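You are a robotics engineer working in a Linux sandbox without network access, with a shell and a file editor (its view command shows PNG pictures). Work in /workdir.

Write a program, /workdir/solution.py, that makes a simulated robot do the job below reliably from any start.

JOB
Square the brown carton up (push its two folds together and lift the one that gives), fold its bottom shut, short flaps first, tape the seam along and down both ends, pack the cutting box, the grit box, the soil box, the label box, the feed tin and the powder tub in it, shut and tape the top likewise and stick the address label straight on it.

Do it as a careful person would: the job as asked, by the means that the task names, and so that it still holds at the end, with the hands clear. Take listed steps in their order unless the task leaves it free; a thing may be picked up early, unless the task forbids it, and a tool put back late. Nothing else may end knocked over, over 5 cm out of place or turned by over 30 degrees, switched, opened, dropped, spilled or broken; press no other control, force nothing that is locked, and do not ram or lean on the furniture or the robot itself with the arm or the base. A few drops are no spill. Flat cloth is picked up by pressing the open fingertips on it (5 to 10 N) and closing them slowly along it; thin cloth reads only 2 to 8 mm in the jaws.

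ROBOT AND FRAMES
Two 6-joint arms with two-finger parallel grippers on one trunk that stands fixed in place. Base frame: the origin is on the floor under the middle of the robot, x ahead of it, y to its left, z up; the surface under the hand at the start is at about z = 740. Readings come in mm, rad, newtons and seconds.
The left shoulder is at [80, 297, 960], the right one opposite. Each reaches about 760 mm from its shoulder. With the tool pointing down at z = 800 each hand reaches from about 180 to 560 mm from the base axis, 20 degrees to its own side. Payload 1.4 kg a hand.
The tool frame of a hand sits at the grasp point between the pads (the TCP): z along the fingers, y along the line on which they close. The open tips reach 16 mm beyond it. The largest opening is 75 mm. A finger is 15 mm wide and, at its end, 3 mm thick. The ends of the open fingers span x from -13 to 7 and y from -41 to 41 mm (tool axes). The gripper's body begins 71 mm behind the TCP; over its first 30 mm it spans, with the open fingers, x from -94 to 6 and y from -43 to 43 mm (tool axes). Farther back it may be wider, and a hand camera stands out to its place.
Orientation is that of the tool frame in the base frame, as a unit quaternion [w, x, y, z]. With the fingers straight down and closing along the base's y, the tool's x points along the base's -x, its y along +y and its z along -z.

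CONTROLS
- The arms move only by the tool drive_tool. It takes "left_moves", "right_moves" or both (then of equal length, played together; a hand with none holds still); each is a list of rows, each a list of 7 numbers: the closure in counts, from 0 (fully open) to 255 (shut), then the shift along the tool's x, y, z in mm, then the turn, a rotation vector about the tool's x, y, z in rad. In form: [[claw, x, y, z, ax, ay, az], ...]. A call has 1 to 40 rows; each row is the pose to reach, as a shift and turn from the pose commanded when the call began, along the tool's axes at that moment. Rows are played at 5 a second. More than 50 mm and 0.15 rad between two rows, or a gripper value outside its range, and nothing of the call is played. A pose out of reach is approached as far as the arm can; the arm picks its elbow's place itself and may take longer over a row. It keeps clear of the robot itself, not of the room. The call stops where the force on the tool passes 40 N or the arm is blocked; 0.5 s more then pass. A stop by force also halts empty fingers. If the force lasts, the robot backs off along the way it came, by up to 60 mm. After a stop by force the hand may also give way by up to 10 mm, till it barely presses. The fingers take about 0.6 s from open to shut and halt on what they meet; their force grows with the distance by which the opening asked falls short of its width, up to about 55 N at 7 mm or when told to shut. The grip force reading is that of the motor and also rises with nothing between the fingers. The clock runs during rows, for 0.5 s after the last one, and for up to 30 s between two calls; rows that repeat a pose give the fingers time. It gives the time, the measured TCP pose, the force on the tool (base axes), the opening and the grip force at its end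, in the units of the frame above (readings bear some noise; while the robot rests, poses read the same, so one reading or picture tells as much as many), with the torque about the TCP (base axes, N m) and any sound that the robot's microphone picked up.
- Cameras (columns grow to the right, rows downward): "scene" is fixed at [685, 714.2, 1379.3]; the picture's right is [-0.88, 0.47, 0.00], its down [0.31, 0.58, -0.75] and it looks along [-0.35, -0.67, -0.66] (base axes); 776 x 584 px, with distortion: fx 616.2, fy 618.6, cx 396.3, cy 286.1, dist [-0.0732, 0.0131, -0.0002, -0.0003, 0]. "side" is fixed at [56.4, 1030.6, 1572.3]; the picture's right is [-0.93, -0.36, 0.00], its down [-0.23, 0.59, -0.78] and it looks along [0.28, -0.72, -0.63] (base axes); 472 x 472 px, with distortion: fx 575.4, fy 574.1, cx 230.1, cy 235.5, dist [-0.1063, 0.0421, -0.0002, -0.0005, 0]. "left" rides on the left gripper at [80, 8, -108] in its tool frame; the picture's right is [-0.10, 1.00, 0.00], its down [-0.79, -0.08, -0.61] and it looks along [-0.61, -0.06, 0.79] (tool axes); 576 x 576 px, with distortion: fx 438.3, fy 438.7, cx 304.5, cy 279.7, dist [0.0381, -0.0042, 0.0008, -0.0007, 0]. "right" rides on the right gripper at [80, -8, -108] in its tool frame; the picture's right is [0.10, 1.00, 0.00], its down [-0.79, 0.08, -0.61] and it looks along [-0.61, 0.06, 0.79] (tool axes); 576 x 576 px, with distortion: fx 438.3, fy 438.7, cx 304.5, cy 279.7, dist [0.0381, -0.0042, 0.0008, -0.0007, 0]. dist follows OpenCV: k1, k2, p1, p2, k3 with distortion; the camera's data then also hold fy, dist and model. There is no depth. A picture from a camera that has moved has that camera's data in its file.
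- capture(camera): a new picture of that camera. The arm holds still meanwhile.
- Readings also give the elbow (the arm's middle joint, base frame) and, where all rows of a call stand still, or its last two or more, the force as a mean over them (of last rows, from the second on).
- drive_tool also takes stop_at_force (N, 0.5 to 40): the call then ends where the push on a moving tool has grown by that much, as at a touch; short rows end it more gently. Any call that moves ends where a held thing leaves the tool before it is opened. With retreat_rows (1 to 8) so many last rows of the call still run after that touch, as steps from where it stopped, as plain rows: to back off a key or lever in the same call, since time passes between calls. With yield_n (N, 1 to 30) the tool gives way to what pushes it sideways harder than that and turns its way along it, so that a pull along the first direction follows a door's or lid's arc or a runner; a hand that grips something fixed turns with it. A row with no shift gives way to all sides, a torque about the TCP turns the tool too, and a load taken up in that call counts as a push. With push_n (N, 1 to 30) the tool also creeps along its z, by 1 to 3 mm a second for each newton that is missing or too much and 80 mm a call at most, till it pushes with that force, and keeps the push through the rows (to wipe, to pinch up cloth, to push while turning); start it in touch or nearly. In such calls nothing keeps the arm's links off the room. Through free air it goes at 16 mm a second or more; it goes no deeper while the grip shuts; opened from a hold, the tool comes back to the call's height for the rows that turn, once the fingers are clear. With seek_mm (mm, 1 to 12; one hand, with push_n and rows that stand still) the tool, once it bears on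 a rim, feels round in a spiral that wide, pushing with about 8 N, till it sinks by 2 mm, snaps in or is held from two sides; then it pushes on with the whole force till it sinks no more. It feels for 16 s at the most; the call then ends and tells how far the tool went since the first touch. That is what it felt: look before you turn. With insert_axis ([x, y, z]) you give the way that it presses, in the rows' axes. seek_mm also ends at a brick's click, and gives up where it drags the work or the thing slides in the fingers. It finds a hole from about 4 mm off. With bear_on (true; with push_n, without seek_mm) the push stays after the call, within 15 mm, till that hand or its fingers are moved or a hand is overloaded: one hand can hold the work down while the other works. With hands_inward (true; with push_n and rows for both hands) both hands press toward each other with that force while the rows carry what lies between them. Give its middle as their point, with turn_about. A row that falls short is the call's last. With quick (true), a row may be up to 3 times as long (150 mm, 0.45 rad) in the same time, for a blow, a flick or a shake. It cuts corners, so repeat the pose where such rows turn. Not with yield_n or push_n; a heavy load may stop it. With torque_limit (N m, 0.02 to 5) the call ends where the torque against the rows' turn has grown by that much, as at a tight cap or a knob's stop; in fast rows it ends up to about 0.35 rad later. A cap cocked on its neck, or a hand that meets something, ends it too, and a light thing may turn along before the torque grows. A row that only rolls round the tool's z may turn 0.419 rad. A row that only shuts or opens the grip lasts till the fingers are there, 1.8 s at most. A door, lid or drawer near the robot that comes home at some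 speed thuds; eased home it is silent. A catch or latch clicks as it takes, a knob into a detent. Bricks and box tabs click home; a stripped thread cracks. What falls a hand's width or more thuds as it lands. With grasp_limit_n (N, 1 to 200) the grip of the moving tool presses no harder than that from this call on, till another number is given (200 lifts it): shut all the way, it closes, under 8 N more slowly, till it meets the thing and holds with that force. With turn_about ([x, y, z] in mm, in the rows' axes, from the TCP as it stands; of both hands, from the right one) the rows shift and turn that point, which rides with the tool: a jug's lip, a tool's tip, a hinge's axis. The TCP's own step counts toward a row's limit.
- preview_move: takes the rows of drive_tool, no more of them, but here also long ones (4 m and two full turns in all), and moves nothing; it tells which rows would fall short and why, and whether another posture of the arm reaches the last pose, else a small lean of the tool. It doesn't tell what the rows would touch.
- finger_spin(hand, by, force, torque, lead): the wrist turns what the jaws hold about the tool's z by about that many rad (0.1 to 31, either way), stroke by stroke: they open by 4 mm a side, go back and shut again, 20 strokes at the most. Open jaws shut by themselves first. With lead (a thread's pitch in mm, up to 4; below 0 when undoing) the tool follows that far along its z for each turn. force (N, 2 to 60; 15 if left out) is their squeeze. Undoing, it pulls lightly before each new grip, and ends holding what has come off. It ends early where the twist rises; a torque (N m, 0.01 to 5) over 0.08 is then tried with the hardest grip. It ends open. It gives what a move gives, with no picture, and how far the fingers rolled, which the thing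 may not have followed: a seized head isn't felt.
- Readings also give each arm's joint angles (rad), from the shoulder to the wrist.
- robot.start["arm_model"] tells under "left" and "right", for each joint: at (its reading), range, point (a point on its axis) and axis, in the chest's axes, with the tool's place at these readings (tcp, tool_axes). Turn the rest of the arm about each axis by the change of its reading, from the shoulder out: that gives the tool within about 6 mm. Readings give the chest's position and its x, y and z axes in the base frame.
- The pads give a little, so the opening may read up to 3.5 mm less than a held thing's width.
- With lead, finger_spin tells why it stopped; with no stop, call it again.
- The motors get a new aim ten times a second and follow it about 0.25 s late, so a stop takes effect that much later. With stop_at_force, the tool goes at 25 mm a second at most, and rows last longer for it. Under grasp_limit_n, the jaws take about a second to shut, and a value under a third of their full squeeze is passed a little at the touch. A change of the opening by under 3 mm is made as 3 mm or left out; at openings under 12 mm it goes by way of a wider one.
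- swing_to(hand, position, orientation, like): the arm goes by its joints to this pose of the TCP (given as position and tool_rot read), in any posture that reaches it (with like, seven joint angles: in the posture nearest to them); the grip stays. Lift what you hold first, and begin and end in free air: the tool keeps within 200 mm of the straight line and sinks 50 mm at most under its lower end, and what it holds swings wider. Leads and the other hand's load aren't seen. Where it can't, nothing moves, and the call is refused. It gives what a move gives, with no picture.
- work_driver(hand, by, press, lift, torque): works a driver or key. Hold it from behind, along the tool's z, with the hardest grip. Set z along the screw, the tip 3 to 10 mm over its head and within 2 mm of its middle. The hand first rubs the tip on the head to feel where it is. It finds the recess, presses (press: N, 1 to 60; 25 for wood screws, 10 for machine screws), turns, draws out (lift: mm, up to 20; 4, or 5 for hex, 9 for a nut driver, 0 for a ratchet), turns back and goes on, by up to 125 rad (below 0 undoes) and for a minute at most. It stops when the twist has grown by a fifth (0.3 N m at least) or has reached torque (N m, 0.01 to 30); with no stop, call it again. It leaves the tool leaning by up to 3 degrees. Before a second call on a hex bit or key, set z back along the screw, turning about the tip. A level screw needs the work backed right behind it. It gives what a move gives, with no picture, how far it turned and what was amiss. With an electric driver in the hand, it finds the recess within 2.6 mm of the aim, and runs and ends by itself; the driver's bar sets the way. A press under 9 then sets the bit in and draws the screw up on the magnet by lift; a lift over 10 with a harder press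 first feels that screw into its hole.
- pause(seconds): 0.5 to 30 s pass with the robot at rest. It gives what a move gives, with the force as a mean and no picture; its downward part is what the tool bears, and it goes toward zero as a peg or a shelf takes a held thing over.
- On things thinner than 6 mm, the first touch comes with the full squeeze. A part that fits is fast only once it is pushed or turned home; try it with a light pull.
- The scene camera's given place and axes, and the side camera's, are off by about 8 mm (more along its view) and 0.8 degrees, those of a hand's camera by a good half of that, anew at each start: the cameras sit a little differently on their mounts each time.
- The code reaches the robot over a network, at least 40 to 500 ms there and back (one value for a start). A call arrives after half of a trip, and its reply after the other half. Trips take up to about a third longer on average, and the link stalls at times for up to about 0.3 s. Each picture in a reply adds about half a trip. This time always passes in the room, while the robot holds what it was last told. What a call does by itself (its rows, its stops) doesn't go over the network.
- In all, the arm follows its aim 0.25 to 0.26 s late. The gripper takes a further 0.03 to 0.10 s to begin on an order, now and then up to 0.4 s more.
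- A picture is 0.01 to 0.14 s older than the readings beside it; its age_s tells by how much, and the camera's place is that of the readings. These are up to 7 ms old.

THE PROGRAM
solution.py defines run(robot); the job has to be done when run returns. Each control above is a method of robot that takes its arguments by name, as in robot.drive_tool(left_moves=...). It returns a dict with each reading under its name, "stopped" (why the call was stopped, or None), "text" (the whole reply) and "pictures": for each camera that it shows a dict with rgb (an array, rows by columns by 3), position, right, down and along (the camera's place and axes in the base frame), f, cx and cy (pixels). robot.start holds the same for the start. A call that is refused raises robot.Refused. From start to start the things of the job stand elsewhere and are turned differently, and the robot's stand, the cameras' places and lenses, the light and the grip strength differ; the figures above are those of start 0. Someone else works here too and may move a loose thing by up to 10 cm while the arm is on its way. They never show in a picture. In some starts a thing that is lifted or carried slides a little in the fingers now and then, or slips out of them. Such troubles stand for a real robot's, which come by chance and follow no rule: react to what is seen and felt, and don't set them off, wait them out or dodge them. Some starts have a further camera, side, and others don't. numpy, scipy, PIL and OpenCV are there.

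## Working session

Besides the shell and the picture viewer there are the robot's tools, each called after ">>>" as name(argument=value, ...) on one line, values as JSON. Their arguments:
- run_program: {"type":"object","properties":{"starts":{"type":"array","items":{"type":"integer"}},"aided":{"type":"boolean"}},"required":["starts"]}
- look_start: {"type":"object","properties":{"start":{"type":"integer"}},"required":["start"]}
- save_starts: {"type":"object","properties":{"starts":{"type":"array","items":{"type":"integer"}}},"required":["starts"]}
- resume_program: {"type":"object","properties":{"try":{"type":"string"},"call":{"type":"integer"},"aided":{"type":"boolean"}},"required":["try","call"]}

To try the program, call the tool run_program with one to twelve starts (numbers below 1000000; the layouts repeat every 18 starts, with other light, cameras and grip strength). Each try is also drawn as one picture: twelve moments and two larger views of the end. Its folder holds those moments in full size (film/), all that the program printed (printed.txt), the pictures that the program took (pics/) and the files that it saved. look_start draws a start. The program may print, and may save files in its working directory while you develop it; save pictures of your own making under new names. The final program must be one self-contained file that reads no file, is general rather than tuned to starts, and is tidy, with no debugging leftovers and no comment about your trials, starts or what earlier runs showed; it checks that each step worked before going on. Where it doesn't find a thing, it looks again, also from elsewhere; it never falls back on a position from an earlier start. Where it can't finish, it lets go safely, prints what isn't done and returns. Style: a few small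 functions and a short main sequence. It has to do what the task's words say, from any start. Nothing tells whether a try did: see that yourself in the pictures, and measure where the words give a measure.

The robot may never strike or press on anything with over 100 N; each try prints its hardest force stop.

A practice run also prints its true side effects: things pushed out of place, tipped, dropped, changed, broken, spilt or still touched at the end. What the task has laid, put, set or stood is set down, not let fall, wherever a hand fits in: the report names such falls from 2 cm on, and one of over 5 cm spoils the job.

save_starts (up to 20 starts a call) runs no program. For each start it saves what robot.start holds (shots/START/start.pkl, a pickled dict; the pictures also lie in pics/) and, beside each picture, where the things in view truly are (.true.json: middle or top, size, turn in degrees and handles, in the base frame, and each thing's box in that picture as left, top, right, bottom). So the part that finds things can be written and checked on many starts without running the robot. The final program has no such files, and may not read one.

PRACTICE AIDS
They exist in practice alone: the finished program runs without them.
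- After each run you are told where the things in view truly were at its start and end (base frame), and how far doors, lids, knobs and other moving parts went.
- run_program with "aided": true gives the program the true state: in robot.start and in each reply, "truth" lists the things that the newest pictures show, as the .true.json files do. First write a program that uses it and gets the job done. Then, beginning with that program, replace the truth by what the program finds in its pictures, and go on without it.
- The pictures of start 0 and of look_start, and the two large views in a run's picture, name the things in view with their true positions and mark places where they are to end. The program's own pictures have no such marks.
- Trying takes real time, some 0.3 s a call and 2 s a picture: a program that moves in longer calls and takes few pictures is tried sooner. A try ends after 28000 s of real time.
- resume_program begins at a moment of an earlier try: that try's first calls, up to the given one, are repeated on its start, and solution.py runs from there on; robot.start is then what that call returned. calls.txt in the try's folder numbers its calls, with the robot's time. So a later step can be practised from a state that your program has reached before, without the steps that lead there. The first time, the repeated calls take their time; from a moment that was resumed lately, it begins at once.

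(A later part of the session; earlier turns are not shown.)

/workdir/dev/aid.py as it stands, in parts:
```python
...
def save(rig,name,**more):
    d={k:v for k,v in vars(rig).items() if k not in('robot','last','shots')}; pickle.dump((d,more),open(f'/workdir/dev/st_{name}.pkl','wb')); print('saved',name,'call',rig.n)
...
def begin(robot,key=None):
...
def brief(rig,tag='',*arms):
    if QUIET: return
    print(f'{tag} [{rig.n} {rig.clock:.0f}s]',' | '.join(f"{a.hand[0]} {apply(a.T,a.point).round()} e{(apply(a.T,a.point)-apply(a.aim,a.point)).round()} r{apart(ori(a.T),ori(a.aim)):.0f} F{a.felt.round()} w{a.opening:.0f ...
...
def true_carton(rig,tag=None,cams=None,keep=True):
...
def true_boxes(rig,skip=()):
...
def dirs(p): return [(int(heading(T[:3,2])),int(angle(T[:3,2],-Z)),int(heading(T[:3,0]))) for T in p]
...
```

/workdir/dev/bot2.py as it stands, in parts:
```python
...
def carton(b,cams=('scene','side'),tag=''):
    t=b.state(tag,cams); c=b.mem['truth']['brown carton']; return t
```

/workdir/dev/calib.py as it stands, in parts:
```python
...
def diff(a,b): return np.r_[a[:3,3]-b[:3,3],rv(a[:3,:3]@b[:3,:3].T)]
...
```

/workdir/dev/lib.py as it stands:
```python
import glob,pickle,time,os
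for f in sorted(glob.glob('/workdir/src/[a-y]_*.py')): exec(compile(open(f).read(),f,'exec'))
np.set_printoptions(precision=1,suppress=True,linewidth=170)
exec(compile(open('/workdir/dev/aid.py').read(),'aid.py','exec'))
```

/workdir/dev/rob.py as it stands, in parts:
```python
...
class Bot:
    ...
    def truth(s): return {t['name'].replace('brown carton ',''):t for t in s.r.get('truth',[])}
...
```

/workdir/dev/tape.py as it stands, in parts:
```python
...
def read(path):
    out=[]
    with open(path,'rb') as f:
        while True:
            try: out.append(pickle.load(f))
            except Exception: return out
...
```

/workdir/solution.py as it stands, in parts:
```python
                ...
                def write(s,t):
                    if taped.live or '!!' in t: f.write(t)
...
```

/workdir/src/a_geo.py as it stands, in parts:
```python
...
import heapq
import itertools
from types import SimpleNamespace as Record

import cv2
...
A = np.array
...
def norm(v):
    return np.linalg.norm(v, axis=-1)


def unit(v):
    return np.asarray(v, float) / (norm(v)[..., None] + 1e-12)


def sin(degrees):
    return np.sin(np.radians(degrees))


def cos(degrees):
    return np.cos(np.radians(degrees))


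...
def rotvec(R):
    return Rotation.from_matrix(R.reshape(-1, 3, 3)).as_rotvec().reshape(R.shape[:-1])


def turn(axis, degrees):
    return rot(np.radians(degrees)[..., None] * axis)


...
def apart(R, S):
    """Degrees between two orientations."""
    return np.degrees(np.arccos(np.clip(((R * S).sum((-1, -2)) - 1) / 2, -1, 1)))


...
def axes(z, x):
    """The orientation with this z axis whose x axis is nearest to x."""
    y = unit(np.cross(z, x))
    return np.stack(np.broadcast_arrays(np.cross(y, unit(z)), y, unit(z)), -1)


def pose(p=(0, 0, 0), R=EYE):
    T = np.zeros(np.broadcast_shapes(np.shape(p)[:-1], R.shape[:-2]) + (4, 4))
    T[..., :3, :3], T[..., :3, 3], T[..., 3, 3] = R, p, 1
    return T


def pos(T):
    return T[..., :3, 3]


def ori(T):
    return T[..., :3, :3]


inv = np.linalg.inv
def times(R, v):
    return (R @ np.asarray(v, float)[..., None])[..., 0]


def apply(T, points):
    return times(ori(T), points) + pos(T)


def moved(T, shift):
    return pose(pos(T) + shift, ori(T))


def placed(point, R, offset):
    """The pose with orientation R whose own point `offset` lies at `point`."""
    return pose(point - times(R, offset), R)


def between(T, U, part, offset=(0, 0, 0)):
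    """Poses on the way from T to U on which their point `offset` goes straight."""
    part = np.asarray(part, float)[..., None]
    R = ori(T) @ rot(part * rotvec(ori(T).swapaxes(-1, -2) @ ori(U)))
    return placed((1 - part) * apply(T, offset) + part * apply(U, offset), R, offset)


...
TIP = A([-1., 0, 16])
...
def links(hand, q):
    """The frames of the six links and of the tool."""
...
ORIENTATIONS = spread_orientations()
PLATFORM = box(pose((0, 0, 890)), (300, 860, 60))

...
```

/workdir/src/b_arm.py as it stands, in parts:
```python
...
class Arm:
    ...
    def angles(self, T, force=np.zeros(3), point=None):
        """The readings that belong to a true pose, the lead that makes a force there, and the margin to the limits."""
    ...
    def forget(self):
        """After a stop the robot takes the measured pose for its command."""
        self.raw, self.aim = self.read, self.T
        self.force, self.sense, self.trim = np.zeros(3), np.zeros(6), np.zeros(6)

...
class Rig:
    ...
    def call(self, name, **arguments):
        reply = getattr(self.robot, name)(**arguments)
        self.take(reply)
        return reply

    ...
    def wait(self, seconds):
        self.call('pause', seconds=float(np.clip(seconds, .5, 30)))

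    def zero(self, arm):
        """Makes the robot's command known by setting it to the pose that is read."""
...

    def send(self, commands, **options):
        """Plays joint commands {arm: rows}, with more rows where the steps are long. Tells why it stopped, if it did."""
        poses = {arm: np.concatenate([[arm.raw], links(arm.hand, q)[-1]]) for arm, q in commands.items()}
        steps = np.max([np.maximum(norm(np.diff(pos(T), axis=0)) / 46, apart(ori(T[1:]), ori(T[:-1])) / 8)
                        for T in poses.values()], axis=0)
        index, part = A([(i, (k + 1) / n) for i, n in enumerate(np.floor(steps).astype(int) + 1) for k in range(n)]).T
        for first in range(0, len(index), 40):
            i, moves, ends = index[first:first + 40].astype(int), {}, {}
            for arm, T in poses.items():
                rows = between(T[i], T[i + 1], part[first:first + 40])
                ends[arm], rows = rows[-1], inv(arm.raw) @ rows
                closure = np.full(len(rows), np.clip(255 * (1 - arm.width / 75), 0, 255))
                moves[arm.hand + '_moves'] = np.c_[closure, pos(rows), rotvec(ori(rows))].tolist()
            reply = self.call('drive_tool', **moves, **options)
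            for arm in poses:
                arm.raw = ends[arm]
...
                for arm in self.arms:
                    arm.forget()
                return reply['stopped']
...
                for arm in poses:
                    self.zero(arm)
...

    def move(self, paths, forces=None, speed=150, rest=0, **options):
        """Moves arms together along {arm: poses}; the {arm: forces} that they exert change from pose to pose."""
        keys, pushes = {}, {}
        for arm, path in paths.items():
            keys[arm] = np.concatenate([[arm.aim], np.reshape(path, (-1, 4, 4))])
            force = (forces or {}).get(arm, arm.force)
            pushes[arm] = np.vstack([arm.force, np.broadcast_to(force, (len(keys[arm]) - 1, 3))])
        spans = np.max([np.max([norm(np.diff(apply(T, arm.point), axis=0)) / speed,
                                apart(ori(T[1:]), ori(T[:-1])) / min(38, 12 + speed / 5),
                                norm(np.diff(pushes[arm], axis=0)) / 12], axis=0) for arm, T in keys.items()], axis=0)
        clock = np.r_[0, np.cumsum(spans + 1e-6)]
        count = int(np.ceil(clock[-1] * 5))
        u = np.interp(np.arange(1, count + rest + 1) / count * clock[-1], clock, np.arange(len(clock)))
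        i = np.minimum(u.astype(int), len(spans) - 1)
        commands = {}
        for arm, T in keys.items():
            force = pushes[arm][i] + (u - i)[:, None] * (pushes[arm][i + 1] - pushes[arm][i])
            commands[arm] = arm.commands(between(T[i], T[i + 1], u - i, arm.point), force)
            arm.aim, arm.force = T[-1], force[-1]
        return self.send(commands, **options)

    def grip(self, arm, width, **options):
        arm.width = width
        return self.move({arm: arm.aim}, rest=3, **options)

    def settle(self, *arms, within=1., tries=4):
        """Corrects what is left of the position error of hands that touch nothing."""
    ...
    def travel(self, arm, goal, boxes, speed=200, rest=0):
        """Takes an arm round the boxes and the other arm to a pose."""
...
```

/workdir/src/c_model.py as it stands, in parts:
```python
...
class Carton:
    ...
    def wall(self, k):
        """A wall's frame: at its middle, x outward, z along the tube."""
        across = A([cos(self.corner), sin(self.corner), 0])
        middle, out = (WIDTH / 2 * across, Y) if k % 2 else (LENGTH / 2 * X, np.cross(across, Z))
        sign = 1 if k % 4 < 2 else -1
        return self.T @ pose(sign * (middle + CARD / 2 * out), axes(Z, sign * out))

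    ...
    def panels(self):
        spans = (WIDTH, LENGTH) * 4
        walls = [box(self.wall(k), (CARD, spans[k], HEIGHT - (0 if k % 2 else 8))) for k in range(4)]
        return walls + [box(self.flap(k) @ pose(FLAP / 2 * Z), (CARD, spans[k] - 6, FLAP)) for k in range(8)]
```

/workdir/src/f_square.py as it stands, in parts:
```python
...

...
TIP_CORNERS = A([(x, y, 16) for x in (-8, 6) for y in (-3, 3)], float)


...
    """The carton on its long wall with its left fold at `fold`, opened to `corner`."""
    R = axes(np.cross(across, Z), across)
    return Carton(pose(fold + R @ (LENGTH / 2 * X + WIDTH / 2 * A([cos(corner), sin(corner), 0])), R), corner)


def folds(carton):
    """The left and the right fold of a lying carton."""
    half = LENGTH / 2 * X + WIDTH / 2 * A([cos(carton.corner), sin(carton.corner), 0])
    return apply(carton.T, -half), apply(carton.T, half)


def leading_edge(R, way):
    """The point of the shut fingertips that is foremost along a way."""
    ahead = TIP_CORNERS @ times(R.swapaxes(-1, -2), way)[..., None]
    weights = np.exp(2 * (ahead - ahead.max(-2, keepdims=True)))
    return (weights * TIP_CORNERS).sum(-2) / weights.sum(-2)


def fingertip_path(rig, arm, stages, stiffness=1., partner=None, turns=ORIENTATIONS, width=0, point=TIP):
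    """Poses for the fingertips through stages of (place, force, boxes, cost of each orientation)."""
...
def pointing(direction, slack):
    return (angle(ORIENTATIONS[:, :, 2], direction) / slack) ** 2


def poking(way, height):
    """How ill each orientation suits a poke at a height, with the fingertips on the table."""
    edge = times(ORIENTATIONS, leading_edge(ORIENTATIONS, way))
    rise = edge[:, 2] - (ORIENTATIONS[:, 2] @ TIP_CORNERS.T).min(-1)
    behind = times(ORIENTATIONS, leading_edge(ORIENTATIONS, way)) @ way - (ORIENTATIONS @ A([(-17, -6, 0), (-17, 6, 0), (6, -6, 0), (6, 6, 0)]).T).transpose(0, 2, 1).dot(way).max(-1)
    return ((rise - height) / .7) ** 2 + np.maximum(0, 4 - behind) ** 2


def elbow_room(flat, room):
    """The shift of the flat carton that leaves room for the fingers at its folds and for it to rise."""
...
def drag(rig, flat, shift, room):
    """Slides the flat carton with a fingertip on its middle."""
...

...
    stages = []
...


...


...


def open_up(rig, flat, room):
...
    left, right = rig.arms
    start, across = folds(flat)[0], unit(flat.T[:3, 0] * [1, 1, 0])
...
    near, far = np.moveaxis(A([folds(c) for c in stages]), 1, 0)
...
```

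View /workdir/pics/a.png

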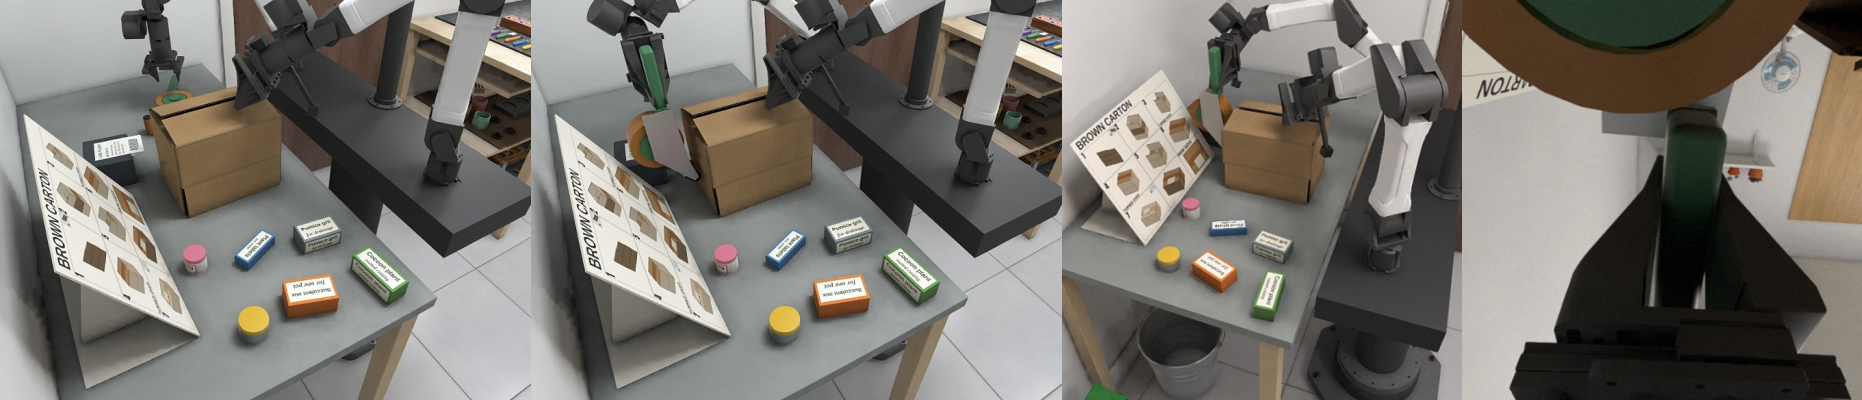

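```bash
cd /workdir; cp src/f_square.py dev/old_f_square.txt; cp src/g_turn.py dev/old_g_turn.txt; python3 - <<'E'
s=open('src/b_arm.py').read()
old=s[s.index("            if reply['stopped'] or 'out of reach'"):s.index("    def move(self")]
new='''            if reply['stopped']:
                for arm in self.arms:
                    arm.forget()
                return reply['stopped']
            if 'out of reach' in reply['text']:
                for arm in poses:
                    self.zero(arm)
                return 'out of reach'

'''
s=s.replace(old,new)
s=s.replace("PLATFORM = box(pose((0, 0, 890)), (300, 860, 60))","")
open('src/b_arm.py','w').write(s)
s=open('src/f_square.py').read()
head=s[:s.index('def open_up')]
head=head.replace("def lying(fold, across, corner, tilt=0.):\n    \"\"\"The carton with its left fold at `fold`, opened to `corner` and tipped to the left by `tilt`.\"\"\"\n    R = axes(np.cross(across, Z), across) @ turn(Z, tilt)","def lying(fold, across, corner):\n    \"\"\"The carton on its long wall with its left fold at `fold`, opened to `corner`.\"\"\"\n    R = axes(np.cross(across, Z), across)")
s=head+'''def pocket_path(rig, cartons, forces, room):
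    """Poses for the right hand with the carton's right fold between its half-open fingers."""
    across = cartons[0].T[:3, 0]
    spins, leans = np.meshgrid(np.arange(-20, 21, 10), np.arange(25, 56, 5))
    ways = times(turn(Z, spins.ravel()), across)
    z = -sin(leans.ravel())[:, None] * ways - cos(leans.ravel())[:, None] * Z
    turns = np.concatenate([axes(z, side * np.cross(ways, Z)) for side in (1, -1)])
    stages = []
    for c, force in zip(cartons, forces):
        liking = np.tile((spins.ravel() / 10) ** 2 + ((leans.ravel() - np.interp(c.corner, (90, 135), (45, 30))) / 5) ** 2, 2)
        shift = np.interp(c.corner, (0, 50, 90, 135), (-4, -5, -6, -2)) * across + np.interp(c.corner, (0, 50, 90), (-7, -6, -5)) * Z
        stages.append((folds(c)[1] + shift, force, room, liking))
    return fingertip_path(rig, rig.right, stages, 3, turns=turns, width=POCKET)


def touch_table(rig, arms, paths):
    """Lowers the fingertips from just over the table until they bear on it; tells how far below their aims that was."""
    rig.settle(*arms, within=1.5, tries=2)
    rig.move(paths, {arm: -3 * Z for arm in arms}, speed=25, rest=2)
    return [arm.aim[2, 3] - arm.T[2, 3] for arm in arms]


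def on_table(T, width):
    """The pose lowered or raised until the fingertips just touch the table."""
    corners = TIP_CORNERS + np.sign(TIP_CORNERS) * Y * width / 2
    return moved(T, (TABLE - apply(T, corners)[:, 2].min()) * Z)


def open_up(rig, flat, room):
    """Pushes the folds together and lifts the right one until the carton is past square."""
    left, right = rig.arms
    start, across = folds(flat)[0], unit(flat.T[:3, 0] * [1, 1, 0])
    corners = (2, 12, 25, 40, 55, 72, 88, 100)
    stages = [lying(start + (5 * (c > 30) - 5 + WIDTH * max(0, cos(25) - cos(min(c, 72)))) * across, across, c) for c in corners]
    near, far = np.moveaxis(A([folds(c) for c in stages]), 1, 0)
    push = A([10, 9, 6, 5, 5, 4, 4, 3])[:, None] * unit(near - far)
    push -= A([0, 1, 2, 3, 3, 4, 5, 7])[:, None] * A([cos(c) * across + sin(c) * Z for c in corners])
    resist = -(push @ across)[:, None] * across - A([3, 2, 0, 0, 0, 0, 0, 0])[:, None] * Z
    near += A([0, 0, 3, 8, 13, 16, 18, 18])[:, None] * Z + A([0, 0, 0, 3, 2, 0, -4, -8])[:, None] * across
    likes = [poking(across, 3.5)] * 2 + [pointing(across - Z, 30)] * 6
    held = fingertip_path(rig, left, [(p, f, room + c.panels(), k) for p, f, c, k in zip(near, resist, stages, likes)], 3); w = rig.worst  # DEV
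    left.width, left.point = 0, leading_edge(ori(held[0]), across)
    held = placed(near, ori(held), left.point)
    held[:2] = [on_table(T, 0) for T in held[:2]]
    lifted = pocket_path(rig, stages, push, room)
    print('  open', round(w, 1), dirs(held[[0, -1]]), round(rig.worst, 1), dirs(lifted[[0, -1]]))  # DEV
    right.width, right.point = POCKET, TIP
    lifted[0] = on_table(lifted[0], POCKET)
    downs = {left: moved(held[0], -2 * across), right: moved(lifted[0], 22 * across)}
    for arm, T in downs.items():
        rig.travel(arm, moved(T, 30 * Z), room + flat.panels())
    rig.move({arm: moved(T, 9 * Z) for arm, T in downs.items()}, speed=60)
    sunk = touch_table(rig, rig.arms, {arm: moved(T, -2 * Z) for arm, T in downs.items()}); brief(rig, 'down')  # DEV
    held, lifted = moved(held, (-2 - sunk[0]) * Z), moved(lifted, (-2 - sunk[1]) * Z)
    lifted[0, 2, 3] += 1.5
    rig.move({right: moved(lifted[0], 20 * across)}, {right: 0 * Z}, speed=20)
    rig.settle(right, tries=2); brief(rig, 'hover')  # DEV
    rig.move({left: held[0], right: lifted[0]}, {left: 2 * across - 3 * Z, right: -2 * across}, speed=25); brief(rig, 'in')  # DEV
    rig.move({left: held[0], right: lifted[0]}, {left: resist[0], right: push[0]}); brief(rig, 'squeeze')  # DEV
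    rig.move({left: held[1], right: lifted[1]}, {left: resist[1], right: push[1]}, speed=25); true_carton(rig, 'lift', ['scene']); brief(rig, 'lift')  # DEV
    rig.move({left: held[2:], right: lifted[2:]}, {left: resist[2:], right: push[2:]}, speed=50); true_carton(rig, 'up', ['scene']); brief(rig, 'up')  # DEV
    rig.move({left: moved(left.aim, 40 * Z - 50 * across), right: right.aim}, {left: 0 * Z, right: -10 * Z - across}, speed=70)
    return stages[-1]


def set_creases(rig, carton, room, corner, seconds):
    """With the right fold in the fingers, leans the carton to a corner, holds it there and lets it spring back."""
    left, right = rig.arms
    start, across = folds(carton)[0], unit(carton.T[:3, 0] * [1, 1, 0])
    rig.travel(left, moved(left.aim, 130 * Z - 110 * across - 40 * X), room + carton.panels())
    stages = [lying(start, across, c) for c in np.r_[np.linspace(carton.corner, corner, 4), np.linspace(corner, 88, 4)[1:]]]
    forces = -A([9, 8, 6, 4, 3, 2, 0])[:, None] * Z
    path = pocket_path(rig, stages, forces, room); print('  creases', round(rig.worst, 1), dirs(path[[0, 3]]))  # DEV
    rig.move({right: path[:4]}, {right: forces[:4]}, speed=60)
    rig.wait(seconds); true_carton(rig, 'bent', ['scene']); brief(rig, 'bent', right)  # DEV
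    rig.move({right: path[4:]}, {right: forces[4:]}, speed=60)
    rig.move({right: moved(path[-1], -50 * path[-1][:3, 2])})
    return stages[-1].but(corner=90.)
'''
s=s.replace("TIP_CORNERS = ","POCKET = 24.\nTIP_CORNERS = ")
open('src/f_square.py','w').write(s)
E
cat > dev/exp.py <<'E'
from lib import *
def true_flat(rig):
    t=rig.truth['brown carton']; across=turn(Z,float(t['yaw']))@X
    return lying(A(t['centre'])*[1,1,0]+(TABLE+CARD)*Z-120*across,across,2.)
def run(robot):
    rig=begin(robot); room=true_boxes(rig); flat=true_flat(rig); print('flat',pos(flat.T).round())
    shift=elbow_room(flat,room); print('shift',shift)
    if norm(shift)>5:
        drag(rig,flat,shift,room); c=true_carton(rig,'dragged'); f=folds(c)[0]; flat=lying(f*[1,1,0]+(TABLE+CARD)*Z,unit(c.T[:3,0]*[1,1,0]),2.)
    c=open_up(rig,flat,room); c=set_creases(rig,c,room,135,1); c=true_carton(rig,'square')
    save(rig,f'sq{rig.key}',c=c,room=room)
E
rm -f dev/log*
```

```text
(no output)
```

>>> run_program(starts=[0,2,3], aided=true)

```text
start 0: the program ran to its end; ended at 49 s after 31 calls; force stops 0; side effects: none; picture: runs/052_start0/film.png
truly, at the start (base frame, mm): brown carton middle [429.0, 21.0, 742.0], turned -90.0 degrees; cutting box middle [272.0, 385.0, 760.0], turned 95.0 degrees; brown carton inside top [384.0, 21.0, 828.0], turned -90.0 degrees; grit box middle [316.0, 240.0, 759.0], turned 174.0 degrees; soil box middle [412.0, 363.0, 760.0], turned -18.0 degrees; label box middle [443.0, 209.0, 752.0], turned 26.0 degrees; feed tin middle [526.0, 367.0, 759.0], turned 14.0 degrees; powder tub middle [561.0, 184.0, 760.0], turned 93.0 degrees; address label middle [611.0, -191.0, 815.0], turned -98.0 degrees; brown carton front bottom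 flap middle [335.0, 22.0, 742.0], turned to 0.0 degrees (shut 90.0, open 0.0); brown carton left bottom flap middle [339.0, 57.0, 749.0], turned to 0.0 degrees (shut 90.0, open 0.0); brown carton back bottom flap middle [334.0, -148.0, 752.0], turned to 0.0 degrees (shut 90.0, open 0.0); brown carton left wall middle [429.0, 56.0, 749.0], turned to 2.0 degrees (shut 90.0, open 0.0); brown carton back wall middle [428.0, -149.0, 752.0], turned to 178.0 degrees (shut 90.0, open 0.0); brown carton left top flap middle [519.0, 56.0, 749.0], turned to 0.0 degrees (shut 90.0, open 0.0); brown carton front top flap middle [523.0, 21.0, 742.0], turned to 0.0 degrees (shut 90.0, open 0.0)
truly, at the end (base frame, mm): brown carton middle [377.0, 34.0, 742.0], turned -87.0 degrees; cutting box middle [272.0, 385.0, 760.0], turned 95.0 degrees; brown carton inside top [333.0, 32.0, 828.0], turned -87.0 degrees; grit box middle [314.0, 292.0, 759.0], turned -173.0 degrees; soil box middle [412.0, 363.0, 760.0], turned -18.0 degrees; label box middle [446.0, 293.0, 752.0], turned 3.0 degrees; feed tin middle [526.0, 367.0, 759.0], turned 14.0 degrees; powder tub middle [561.0, 184.0, 760.0], turned 93.0 degrees; address label middle [611.0, -191.0, 815.0], turned -98.0 degrees; brown carton left wall middle [376.0, 69.0, 749.0], turned to 2.0 degrees (shut 90.0, open 0.0); brown carton left top flap middle [465.0, 74.0, 748.0], turned to 0.2 degrees (shut 90.0, open 0.0); brown carton left bottom flap middle [286.0, 65.0, 748.0], turned to 0.2 degrees (shut 90.0, open 0.0); brown carton front top flap middle [471.0, 39.0, 742.0], turned to -0.0 degrees (shut 90.0, open 0.0); brown carton right wall middle [388.0, -171.0, 745.0], turned to 2.0 degrees (shut 90.0, open 0.0); brown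 carton back wall middle [386.0, -135.0, 752.0], turned to 178.0 degrees (shut 90.0, open 0.0); brown carton front bottom flap middle [284.0, 30.0, 742.0], turned to 0.0 degrees (shut 90.0, open 0.0)
truly, parts that move: brown carton front bottom flap turns from 90 (shut) to 0 (open) degrees: 0 at the start, 0 to 0.5 on the way, 0 at the end; brown carton left bottom flap turns from 90 (shut) to 0 (open) degrees: 0 at the start, -0.2 to 0.2 on the way, 0.2 at the end; brown carton back bottom flap turns from 90 (shut) to 0 (open) degrees: 0 at the start, 0 to 0.3 on the way, 0.3 at the end; brown carton left wall turns from 90 (shut) to 0 (open) degrees: 2 at the start, 2 to 2 on the way, 2 at the end; brown carton back wall turns from 90 (shut) to 0 (open) degrees: 178 at the start, 178 to 178 on the way, 178 at the end; brown carton left top flap turns from 90 (shut) to 0 (open) degrees: 0 at the start, -0.1 to 0.4 on the way, 0.2 at the end; brown carton front top flap turns from 90 (shut) to 0 (open) degrees: 0 at the start, -0.1 to 0.5 on the way, -0 at the end; brown carton back top flap turns from 90 (shut) to 0 (open) degrees: 0 at the start, 0 to 0.3 on the way, 0.2 at the end

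start 2: the program ran to its end; ended at 41 s after 26 calls; force stops 1, the hardest at 41 N; side effects: none; picture: runs/052_start2/film.png
truly, at the start (base frame, mm): brown carton middle [325.0, -85.0, 742.0], turned -90.0 degrees; cutting box middle [264.0, 311.0, 760.0], turned -105.0 degrees; brown carton inside top [280.0, -85.0, 828.0], turned -90.0 degrees; grit box middle [262.0, 190.0, 759.0], turned -96.0 degrees; soil box middle [526.0, 287.0, 760.0], turned 19.0 degrees; label box middle [384.0, 205.0, 752.0], turned 173.0 degrees; feed tin middle [393.0, 319.0, 759.0], turned 40.0 degrees; powder tub middle [513.0, 77.0, 760.0], turned 65.0 degrees; address label middle [550.0, -310.0, 815.0], turned -90.0 degrees; brown carton left bottom flap middle [235.0, -50.0, 749.0], turned to 0.0 degrees (shut 90.0, open 0.0); brown carton left wall middle [325.0, -50.0, 749.0], turned to 2.0 degrees (shut 90.0, open 0.0); brown carton front bottom flap middle [231.0, -85.0, 742.0], turned to 0.0 degrees (shut 90.0, open 0.0); brown carton left top flap middle [415.0, -50.0, 749.0], turned to 0.0 degrees (shut 90.0, open 0.0); brown carton front top flap middle [419.0, -85.0, 742.0], turned to 0.0 degrees (shut 90.0, open 0.0); brown carton back bottom flap middle [231.0, -255.0, 752.0], turned to 0.0 degrees (shut 90.0, open 0.0); brown carton back wall middle [325.0, -255.0, 752.0], turned to 178.0 degrees (shut 90.0, open 0.0)
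truly, at the end (base frame, mm): brown carton middle [296.0, -61.0, 742.0], turned -83.0 degrees; cutting box middle [259.0, 329.0, 760.0], turned -109.0 degrees; brown carton inside top [252.0, -67.0, 828.0], turned -83.0 degrees; grit box middle [250.0, 227.0, 759.0], turned -81.0 degrees; soil box middle [526.0, 287.0, 760.0], turned 19.0 degrees; label box middle [381.0, 222.0, 752.0], turned -174.0 degrees; feed tin middle [393.0, 319.0, 759.0], turned 40.0 degrees; powder tub middle [513.0, 77.0, 760.0], turned 65.0 degrees; address label middle [550.0, -310.0, 815.0], turned -90.0 degrees; brown carton right wall middle [322.0, -264.0, 745.0], turned to 2.0 degrees (shut 90.0, open 0.0); brown carton back wall middle [318.0, -229.0, 752.0], turned to 178.0 degrees (shut 90.0, open 0.0); brown carton right bottom flap middle [233.0, -276.0, 745.0], turned to -0.0 degrees (shut 90.0, open 0.0); brown carton right top flap middle [411.0, -253.0, 745.0], turned to 0.0 degrees (shut 90.0, open 0.0); green tape gun middle [359.0, -514.0, 769.0], turned 8.0 degrees; brown carton left wall middle [291.0, -26.0, 749.0], turned to 2.0 degrees (shut 90.0, open 0.0); brown carton back bottom flap middle [225.0, -241.0, 751.0], turned to 0.4 degrees (shut 90.0, open 0.0)
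truly, parts that move: brown carton left bottom flap turns from 90 (shut) to 0 (open) degrees: 0 at the start, -0.4 to 1.1 on the way, 1.1 at the end; brown carton left wall turns from 90 (shut) to 0 (open) degrees: 2 at the start, 2 to 2 on the way, 2 at the end; brown carton front bottom flap turns from 90 (shut) to 0 (open) degrees: 0 at the start, 0 to 0 on the way, 0 at the end; brown carton left top flap turns from 90 (shut) to 0 (open) degrees: 0 at the start, 0 to 0.3 on the way, 0.3 at the end; brown carton front top flap turns from 90 (shut) to 0 (open) degrees: 0 at the start, 0 to 0 on the way, 0 at the end; brown carton back bottom flap turns from 90 (shut) to 0 (open) degrees: 0 at the start, 0 to 0.4 on the way, 0.4 at the end; brown carton back wall turns from 90 (shut) to 0 (open) degrees: 178 at the start, 178 to 178 on the way, 178 at the end; brown carton right wall turns from 90 (shut) to 0 (open) degrees: 2 at the start, 2 to 2 on the way, 2 at the end

start 3: the program ran to its end; ended at 50 s after 31 calls; force stops 0; side effects: none; picture: runs/052_start3/film.png
truly, at the start (base frame, mm): brown carton middle [363.0, -22.0, 742.0], turned -83.0 degrees; cutting box middle [454.0, 362.0, 760.0], turned -60.0 degrees; brown carton inside top [318.0, -27.0, 828.0], turned -83.0 degrees; grit box middle [364.0, 221.0, 759.0], turned 94.0 degrees; soil box middle [307.0, 348.0, 760.0], turned -125.0 degrees; label box middle [504.0, 251.0, 752.0], turned -174.0 degrees; feed tin middle [550.0, 342.0, 759.0], turned 15.0 degrees; powder tub middle [555.0, 182.0, 760.0], turned -164.0 degrees; address label middle [650.0, -217.0, 815.0], turned -112.0 degrees; brown carton left bottom flap middle [269.0, 2.0, 749.0], turned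 to 0.0 degrees (shut 90.0, open 0.0); brown carton front bottom flap middle [269.0, -33.0, 742.0], turned to 0.0 degrees (shut 90.0, open 0.0); brown carton left wall middle [358.0, 13.0, 749.0], turned to 2.0 degrees (shut 90.0, open 0.0); brown carton back bottom flap middle [290.0, -202.0, 752.0], turned to 0.0 degrees (shut 90.0, open 0.0); brown carton left top flap middle [448.0, 24.0, 749.0], turned to 0.0 degrees (shut 90.0, open 0.0); brown carton front top flap middle [456.0, -11.0, 742.0], turned to 0.0 degrees (shut 90.0, open 0.0); brown carton back wall middle [383.0, -191.0, 752.0], turned to 178.0 degrees (shut 90.0, open 0.0)
truly, at the end (base frame, mm): brown carton middle [366.0, -22.0, 742.0], turned -82.0 degrees; cutting box middle [454.0, 362.0, 760.0], turned -60.0 degrees; brown carton inside top [322.0, -29.0, 828.0], turned -82.0 degrees; grit box middle [364.0, 221.0, 759.0], turned 94.0 degrees; soil box middle [307.0, 348.0, 760.0], turned -125.0 degrees; label box middle [504.0, 251.0, 752.0], turned -174.0 degrees; feed tin middle [550.0, 342.0, 759.0], turned 15.0 degrees; powder tub middle [555.0, 182.0, 760.0], turned -164.0 degrees; address label middle [650.0, -217.0, 815.0], turned -112.0 degrees; brown carton right wall middle [395.0, -225.0, 745.0], turned to 2.0 degrees (shut 90.0, open 0.0); brown carton back wall middle [390.0, -191.0, 752.0], turned to 178.0 degrees (shut 90.0, open 0.0); brown carton right top flap middle [484.0, -213.0, 745.0], turned to -0.0 degrees (shut 90.0, open 0.0); green tape gun middle [462.0, -403.0, 769.0], turned 4.0 degrees; brown carton back top flap middle [483.0, -177.0, 751.0], turned to 0.3 degrees (shut 90.0, open 0.0); brown carton back bottom flap middle [297.0, -204.0, 751.0], turned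 to 0.3 degrees (shut 90.0, open 0.0); brown carton left wall middle [361.0, 12.0, 749.0], turned to 2.0 degrees (shut 90.0, open 0.0)
truly, parts that move: brown carton left bottom flap turns from 90 (shut) to 0 (open) degrees: 0 at the start, 0 to 0.1 on the way, 0.1 at the end; brown carton front bottom flap turns from 90 (shut) to 0 (open) degrees: 0 at the start, 0 to 0.1 on the way, 0.1 at the end; brown carton left wall turns from 90 (shut) to 0 (open) degrees: 2 at the start, 2 to 2 on the way, 2 at the end; brown carton back bottom flap turns from 90 (shut) to 0 (open) degrees: 0 at the start, 0 to 0.3 on the way, 0.3 at the end; brown carton left top flap turns from 90 (shut) to 0 (open) degrees: 0 at the start, 0 to 0.1 on the way, 0.1 at the end; brown carton front top flap turns from 90 (shut) to 0 (open) degrees: 0 at the start, 0 to 0.1 on the way, 0.1 at the end; brown carton back wall turns from 90 (shut) to 0 (open) degrees: 178 at the start, 178 to 178 on the way, 178 at the end; brown carton back top flap turns from 90 (shut) to 0 (open) degrees: 0 at the start, 0 to 0.3 on the way, 0.3 at the end
```

```bash
cd /workdir; cat dev/log*.txt
```

```text
tape 082317_6850 replays 0
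flat [429. -64. 746.]
shift [-40. -20.   0.]
dragged [7 10s] at [402. -79. 747.] x [  -3. -100.    0.] z [-100.    3.    0.] corner 2 [-0.  0.  0.  0.  0.  0.  0.  0.]
  open 0.8 [(-77, 35, -168), (-82, 56, -175)] 41.3 [(108, 35, -161), (88, 45, 178)]
down [13 22s] l [410. 136. 744.] e[2. 3. 2.] r1 F[-3.  1.  7.] w0 | r [ 400. -300.  750.] e[ 6. -3.  4.] r2 F[-3.  2.  6.] w24
hover [16 24s] l [410. 136. 744.] e[1. 3. 2.] r1 F[-3.  1.  6.] w0 | r [ 398. -294.  752.] e[3. 0. 0.] r1 F[-2.  1.  0.] w24
in [17 26s] l [409. 128. 745.] e[ 0. -3.  1.] r1 F[-1.  1.  0.] w0 | r [ 393. -268.  752.] e[-2.  6. -0.] r2 F[ 3. -2. -1.] w24
squeeze [18 28s] l [409. 129. 744.] e[ 1. -2. -0.] r1 F[-3.  8.  1.] w0 | r [ 393. -269.  751.] e[-2.  6. -1.] r1 F[-1. -9. -1.] w25
lift [20 29s] at [402. -73. 756.] x [  -4. -100.    4.] z [-100.    4.   -0.] corner 2 [-0.  0.  0.  0.  0.  0.  0.  0.]
lift [20 29s] l [410. 129. 744.] e[ 1. -2. -0.] r1 F[-1.  8.  0.] w0 | r [ 395. -267.  769.] e[-1.  4. -6.] r1 F[ 3. -8. -2.] w25
up [22 35s] at [ 410. -109.  839.] x [  1. -89.  46.] z [-100.   -1.    0.] corner 2 [-0.  0. -0.  0.  0. -0.  0.  0.]
up [22 35s] l [412.  66. 746.] e[  6.  33. -16.] r7 F[ 1. 17.  7.] w0 | r [ 422. -248.  908.] e[ 23. -68.   1.] r11 F[  0. -29.  18.] w28
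  > 24 ['heard: thud', 'stopped in row 4 (right hand): the held thing left the tool; the commanded pose is now the measured one'] [([0.0, 0.0, 1.0], [-2.0, 30.0, 96.0, 56.0, 42.0, -3.0])]
  creases 0.2 [(88, 40, 178), (88, 30, 178)]
bent [27 44s] at [387.  81. 821.] x [  8. -93.  36.] z [-100.   -8.    0.] corner 2 [-0.  0. -0.  0.  0.  0.  0.  0.]
bent [27 44s] r [406. -76. 877.] e[ 4. 18. 18.] r8 F[-2. -3.  4.] w28
  > 28 ['stopped in row 11 (right hand): the held thing left the tool; the commanded pose is now the measured one'] [([-0.0, -1.0, -1.0], [-4.0, 29.0, 93.0, 62.0, 45.0, -6.0])]
square [31 48s] at [382. -50. 747.] x [   5. -100.    0.] z [-100.   -5.   -0.] corner 2 [-0.  0.  0.  0.  0.  0.  0. -0.]
saved sq6850 call 31
tape 082317_515 replays 0
flat [ 373. -106.  746.]
shift [ 0. 20.  0.]
dragged [7 10s] at [373. -94. 747.] x [ 13. -99.   0.] z [-99. -13.  -0.] corner 2 [-0.  0.  0.  0. -0.  0.  0.  0.]
  open 1.9 [(-44, 30, -170), (-61, 60, -169)] 42.7 [(97, 25, -172), (97, 45, -172)]
down [13 22s] l [345. 117. 746.] e[-2.  1.  4.] r0 F[-4.  5. 14.] w0 | r [ 403. -307.  758.] e[ 2.  4. 14.] r1 F[-1.  0. 15.] w23
hover [16 26s] l [344. 117. 746.] e[-2.  1.  4.] r0 F[-2.  5. 14.] w0 | r [ 400. -307.  760.] e[-0.  1.  1.] r0 F[-2.  0.  1.] w24
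in [17 28s] l [342. 111. 747.] e[-5. -2.  1.] r1 F[-1.  0.  1.] w0 | r [ 393. -282.  760.] e[-5.  7.  0.] r2 F[ 1. -2. -0.] w24
squeeze [18 29s] l [343. 111. 747.] e[-4. -3.  2.] r1 F[-2.  8.  1.] w0 | r [ 392. -282.  760.] e[-6.  7.  0.] r2 F[  2. -10.  -2.] w25
lift [20 31s] at [375. -93. 757.] x [ 14. -99.   5.] z [-99. -14.  -0.] corner 2 [-0.  0.  0.  0. -0.  0.  0.  0.]
lift [20 31s] l [342. 110. 748.] e[-4. -4.  2.] r1 F[-2.  8.  0.] w0 | r [ 397. -282.  782.] e[-1.  3. -2.] r1 F[-4. -6.  2.] w24
up [22 36s] at [ 378. -106.  747.] x [ 14. -99.  -0.] z [-99. -14.  -0.] corner 2 [-0.  0.  0.  0. -0.  0.  0.  0.]
up [22 36s] l [359.  14. 767.] e[-0. -3.  3.] r1 F[ 0. -2. -0.] w0 | r [ 390. -205.  889.] e[  3.  -9. -29.] r4 F[ 4. -1. -0.] w24
  creases 0.2 [(97, 40, -172), (97, 30, -172)]
bent [27 44s] at [ 378. -106.  747.] x [ 14. -99.  -0.] z [-99. -14.  -0.] corner 2 [-0.  0.  0.  0. -0.  0.  0.  0.]
bent [27 44s] r [ 373. -116.  847.] e[ -2.  -7. -12.] r2 F[ 0. -0.  1.] w24
square [31 49s] at [ 378. -106.  747.] x [ 14. -99.  -0.] z [-99. -14.   0.] corner 2 [-0.  0.  0.  0. -0.  0.  0.  0.]
saved sq515 call 31
tape 082318_4418 replays 0
flat [ 325. -170.  746.]
shift [0. 0. 0.]
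  open 0.8 [(-77, 35, -168), (-82, 56, -175)] 46.0 [(90, 25, -179), (90, 45, -179)]
down [8 12s] l [323.  44. 744.] e[-2.  2.  3.] r1 F[-1.  2.  9.] w0 | r [ 326. -385.  749.] e[1. 2. 5.] r1 F[0. 0. 7.] w24
hover [11 15s] l [323.  44. 744.] e[-2.  2.  3.] r1 F[-1.  2.  8.] w0 | r [ 325. -386.  751.] e[0. 0. 0.] r0 F[-1.  0. -1.] w24
in [12 17s] l [322.  43. 745.] e[-3.  3.  1.] r1 F[-4.  7.  5.] w0 | r [ 322. -359.  751.] e[-3.  7.  1.] r2 F[ 2. -3. -2.] w24
squeeze [13 18s] l [323.  40. 745.] e[-2. -0.  1.] r0 F[-1. 10.  2.] w0 | r [ 321. -357.  752.] e[-4.  9.  1.] r2 F[-0. -8. -1.] w25
lift [15 20s] at [ 326. -160.  757.] x [  -1. -100.    5.] z [-100.    1.   -0.] corner 2 [-0.  0.  0.  0. -0.  0.  0.  0.]
lift [15 20s] l [324.  38. 746.] e[-1. -2.  2.] r0 F[-1.  8.  1.] w0 | r [ 323. -357.  774.] e[-2.  5. -1.] r1 F[-2. -5.  1.] w25
  > 16 ['stopped in row 24 (right hand): the force on the tool passed its limit at 41 N (the readings are from after the stop); the comma [([0.0, -5.0, 4.0], [-27.0, 19.0, 101.0, 69.0, 38.0, -28.0])]
up [17 26s] at [ 336. -198.  844.] x [  4. -88.  48.] z [-100.   -5.   -1.] corner 2 [-0.  0. -0.  0. -0.  0.  0.  0.]
up [17 26s] l [323. -26. 745.] e[-0. -0.  0.] r0 F[0. 6. 4.] w0 | r [ 347. -347.  918.] e[-1. -1. -1.] r0 F[ 0. -5.  4.] w26
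  creases 0.2 [(90, 40, -179), (90, 30, -179)]
bent [22 35s] at [303.  -3. 816.] x [ 16. -93.  34.] z [-99. -16.   2.] corner 2 [-0.  0.  1.  0. -0.  0. -0.  0.]
bent [22 35s] r [ 333. -161.  865.] e[ 8. 23.  7.] r10 F[ 2. -3.  6.] w28
  > 23 ['stopped in row 12 (right hand): the held thing left the tool; the commanded pose is now the measured one'] [([-0.0, 1.0, -0.0], [-22.0, 25.0, 104.0, 72.0, 42.0, -30.0])]
square [26 41s] at [ 307. -145.  747.] x [ 13. -99.  -0.] z [-99. -13.   0.] corner 2 [-0.  0.  1.  0. -0.  0.  0.  0.]
saved sq4418 call 26
```

```bash
cd /workdir; python3 - <<'E'
s=open('src/b_arm.py').read()
old=s[s.index("    def send(self"):s.index("    def grip(self")]
new='''    def send(self, commands, widths=None, **options):
        """Plays joint commands {arm: rows}, with more rows where the steps are long. Tells why it stopped, if it did."""
        poses = {arm: np.concatenate([[arm.raw], links(arm.hand, q)[-1]]) for arm, q in commands.items()}
        steps = np.max([np.maximum(norm(np.diff(pos(T), axis=0)) / 46, apart(ori(T[1:]), ori(T[:-1])) / 8)
                        for T in poses.values()], axis=0)
        index, part = A([(i, (k + 1) / n) for i, n in enumerate(np.floor(steps).astype(int) + 1) for k in range(n)]).T
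        for first in range(0, len(index), 40):
            i, moves, ends = index[first:first + 40].astype(int), {}, {}
            for arm, T in poses.items():
                rows = between(T[i], T[i + 1], part[first:first + 40])
                ends[arm], rows = rows[-1], inv(arm.raw) @ rows
                width = widths[arm][i] if widths else np.full(len(i), arm.width)
                moves[arm.hand + '_moves'] = np.c_[np.clip(255 * (1 - width / 75), 0, 255), pos(rows), rotvec(ori(rows))].tolist()
            reply = self.call('drive_tool', **moves, **options)
            for arm in poses:
                arm.raw = ends[arm]
            if reply['stopped']:
                return self.after_stop(reply, commands, widths, i)
            if 'out of reach' in reply['text']:
                for arm in poses:
                    self.zero(arm)
                return 'out of reach'

    def after_stop(self, reply, commands, widths, index):
        """A stop slackens both arms: renews the push of one that stood still, and goes on if nothing was amiss."""
        for arm in self.arms:
            arm.raw = arm.read
        row = re.search(r'stopped in row (\\d+)', reply['text'])
        rest = slice(index[int(row[1]) - 1 if row else -1], None)
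        still = {arm: arm.commands(A([arm.aim] * 2), arm.force) for arm in self.arms if arm not in commands and arm.force.any()}
        harmless = 'left the tool' in reply['text'] and not any(arm.load for arm in commands)
        if not harmless:
            for arm in commands:
                arm.forget()
        if still:
            self.send(still)
        if harmless:
            return self.send({arm: q[rest] for arm, q in commands.items()}, widths and {arm: w[rest] for arm, w in widths.items()})
        return reply['stopped']

    def move(self, paths, forces=None, speed=150, rest=0, widths=None, **options):
        """Moves arms together along {arm: poses}; the {arm: forces} that they exert and their widths change from pose to pose."""
        keys, states = {}, {}
        for arm, path in paths.items():
            keys[arm] = np.concatenate([[arm.aim], np.reshape(path, (-1, 4, 4))])
            states[arm] = np.tile(np.r_[arm.force, arm.width], (len(keys[arm]), 1))
            states[arm][1:, :3], states[arm][1:, 3] = (forces or {}).get(arm, arm.force), (widths or {}).get(arm, arm.width)
        spans = np.max([np.max([norm(np.diff(apply(T, arm.point), axis=0)) / speed,
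                                apart(ori(T[1:]), ori(T[:-1])) / min(38, 12 + speed / 5),
                                norm(np.diff(states[arm], axis=0) / (12, 12, 12, 25))], axis=0) for arm, T in keys.items()], axis=0)
        clock = np.r_[0, np.cumsum(spans + 1e-6)]
        count = int(np.ceil(clock[-1] * 5))
        u = np.interp(np.arange(1, count + rest + 1) / count * clock[-1], clock, np.arange(len(clock)))
        i = np.minimum(u.astype(int), len(spans) - 1)
        commands, openings = {}, {}
        for arm, T in keys.items():
            state = states[arm][i] + (u - i)[:, None] * (states[arm][i + 1] - states[arm][i])
            commands[arm], openings[arm] = arm.commands(between(T[i], T[i + 1], u - i, arm.point), state[:, :3]), state[:, 3]
            arm.aim, arm.force, arm.width = T[-1], state[-1, :3], state[-1, 3]
        return self.send(commands, openings, **options)

'''
open('src/b_arm.py','w').write(s.replace(old,new))
s=open('src/a_geo.py').read()
open('src/a_geo.py','w').write(s.replace("import itertools\n","import itertools\nimport re\n"))
s=open('src/f_square.py').read()
old=s[s.index("def pocket_path"):s.index("def touch_table")]
new='''def pocket(carton):
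    """The right hand's pose and opening at the right fold: first a pad against it, later a fingertip on either wall."""
    across = carton.T[:3, 0]
    lean, width, side, depth = (np.interp(carton.corner, (14, 26, 50, 90, 135), values) for values in (
        (22, 34, 45, 45, 32), (64, 24, 24, 24, 24), (-32, -12, -10, 0, 0), (10, 7, 4, 4, 10)))
    corner = folds(carton)[1] + np.interp(carton.corner, (26, 90), (-CARD, CARD)) * Z + CARD * sin(carton.corner) * across
    return placed(corner, axes(-sin(lean) * across - cos(lean) * Z, np.cross(across, Z)), (-1, side, depth)), width


'''
s=s.replace(old,new).replace("POCKET = 24.\n","")
s=s.replace("corners = (2, 12, 25, 40,","corners = (2, 14, 26, 40,")
s=s.replace("A([10, 9, 6, 5, 5, 4, 4, 3])","A([24, 16, 9, 6, 5, 4, 4, 3])").replace("A([0, 1, 2, 3, 3, 4, 5, 7])","A([0, 0, 1, 3, 3, 4, 5, 7])")
old=s[s.index("    lifted = pocket_path"):s.index("    for arm, T in downs.items():")]
new='''    lifted, widths = map(A, zip(*map(pocket, stages)))
    print('  open', round(w, 1), dirs(held[[0, -1]]), right.angles(lifted)[2].min().round(2))  # DEV
    right.width, right.point = widths[0], TIP
    lifted[0] = on_table(lifted[0], right.width)
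    downs = {left: moved(held[0], -3 * across), right: moved(lifted[0], 14 * across)}
'''
s=s.replace(old,new)
s=s.replace("moved(lifted[0], 20 * across)","moved(lifted[0], 13 * across)")
s=s.replace("{left: resist[2:], right: push[2:]}, speed=50)","{left: resist[2:], right: push[2:]}, speed=50, widths={right: widths[2:]})")
s=s.replace("""    path = pocket_path(rig, stages, forces, room); print('  creases', round(rig.worst, 1), dirs(path[[0, 3]]))  # DEV""","""    path = A([pocket(c)[0] for c in stages])""")
open('src/f_square.py','w').write(s)
E
rm -f dev/log*
```

```text
(no output)
```

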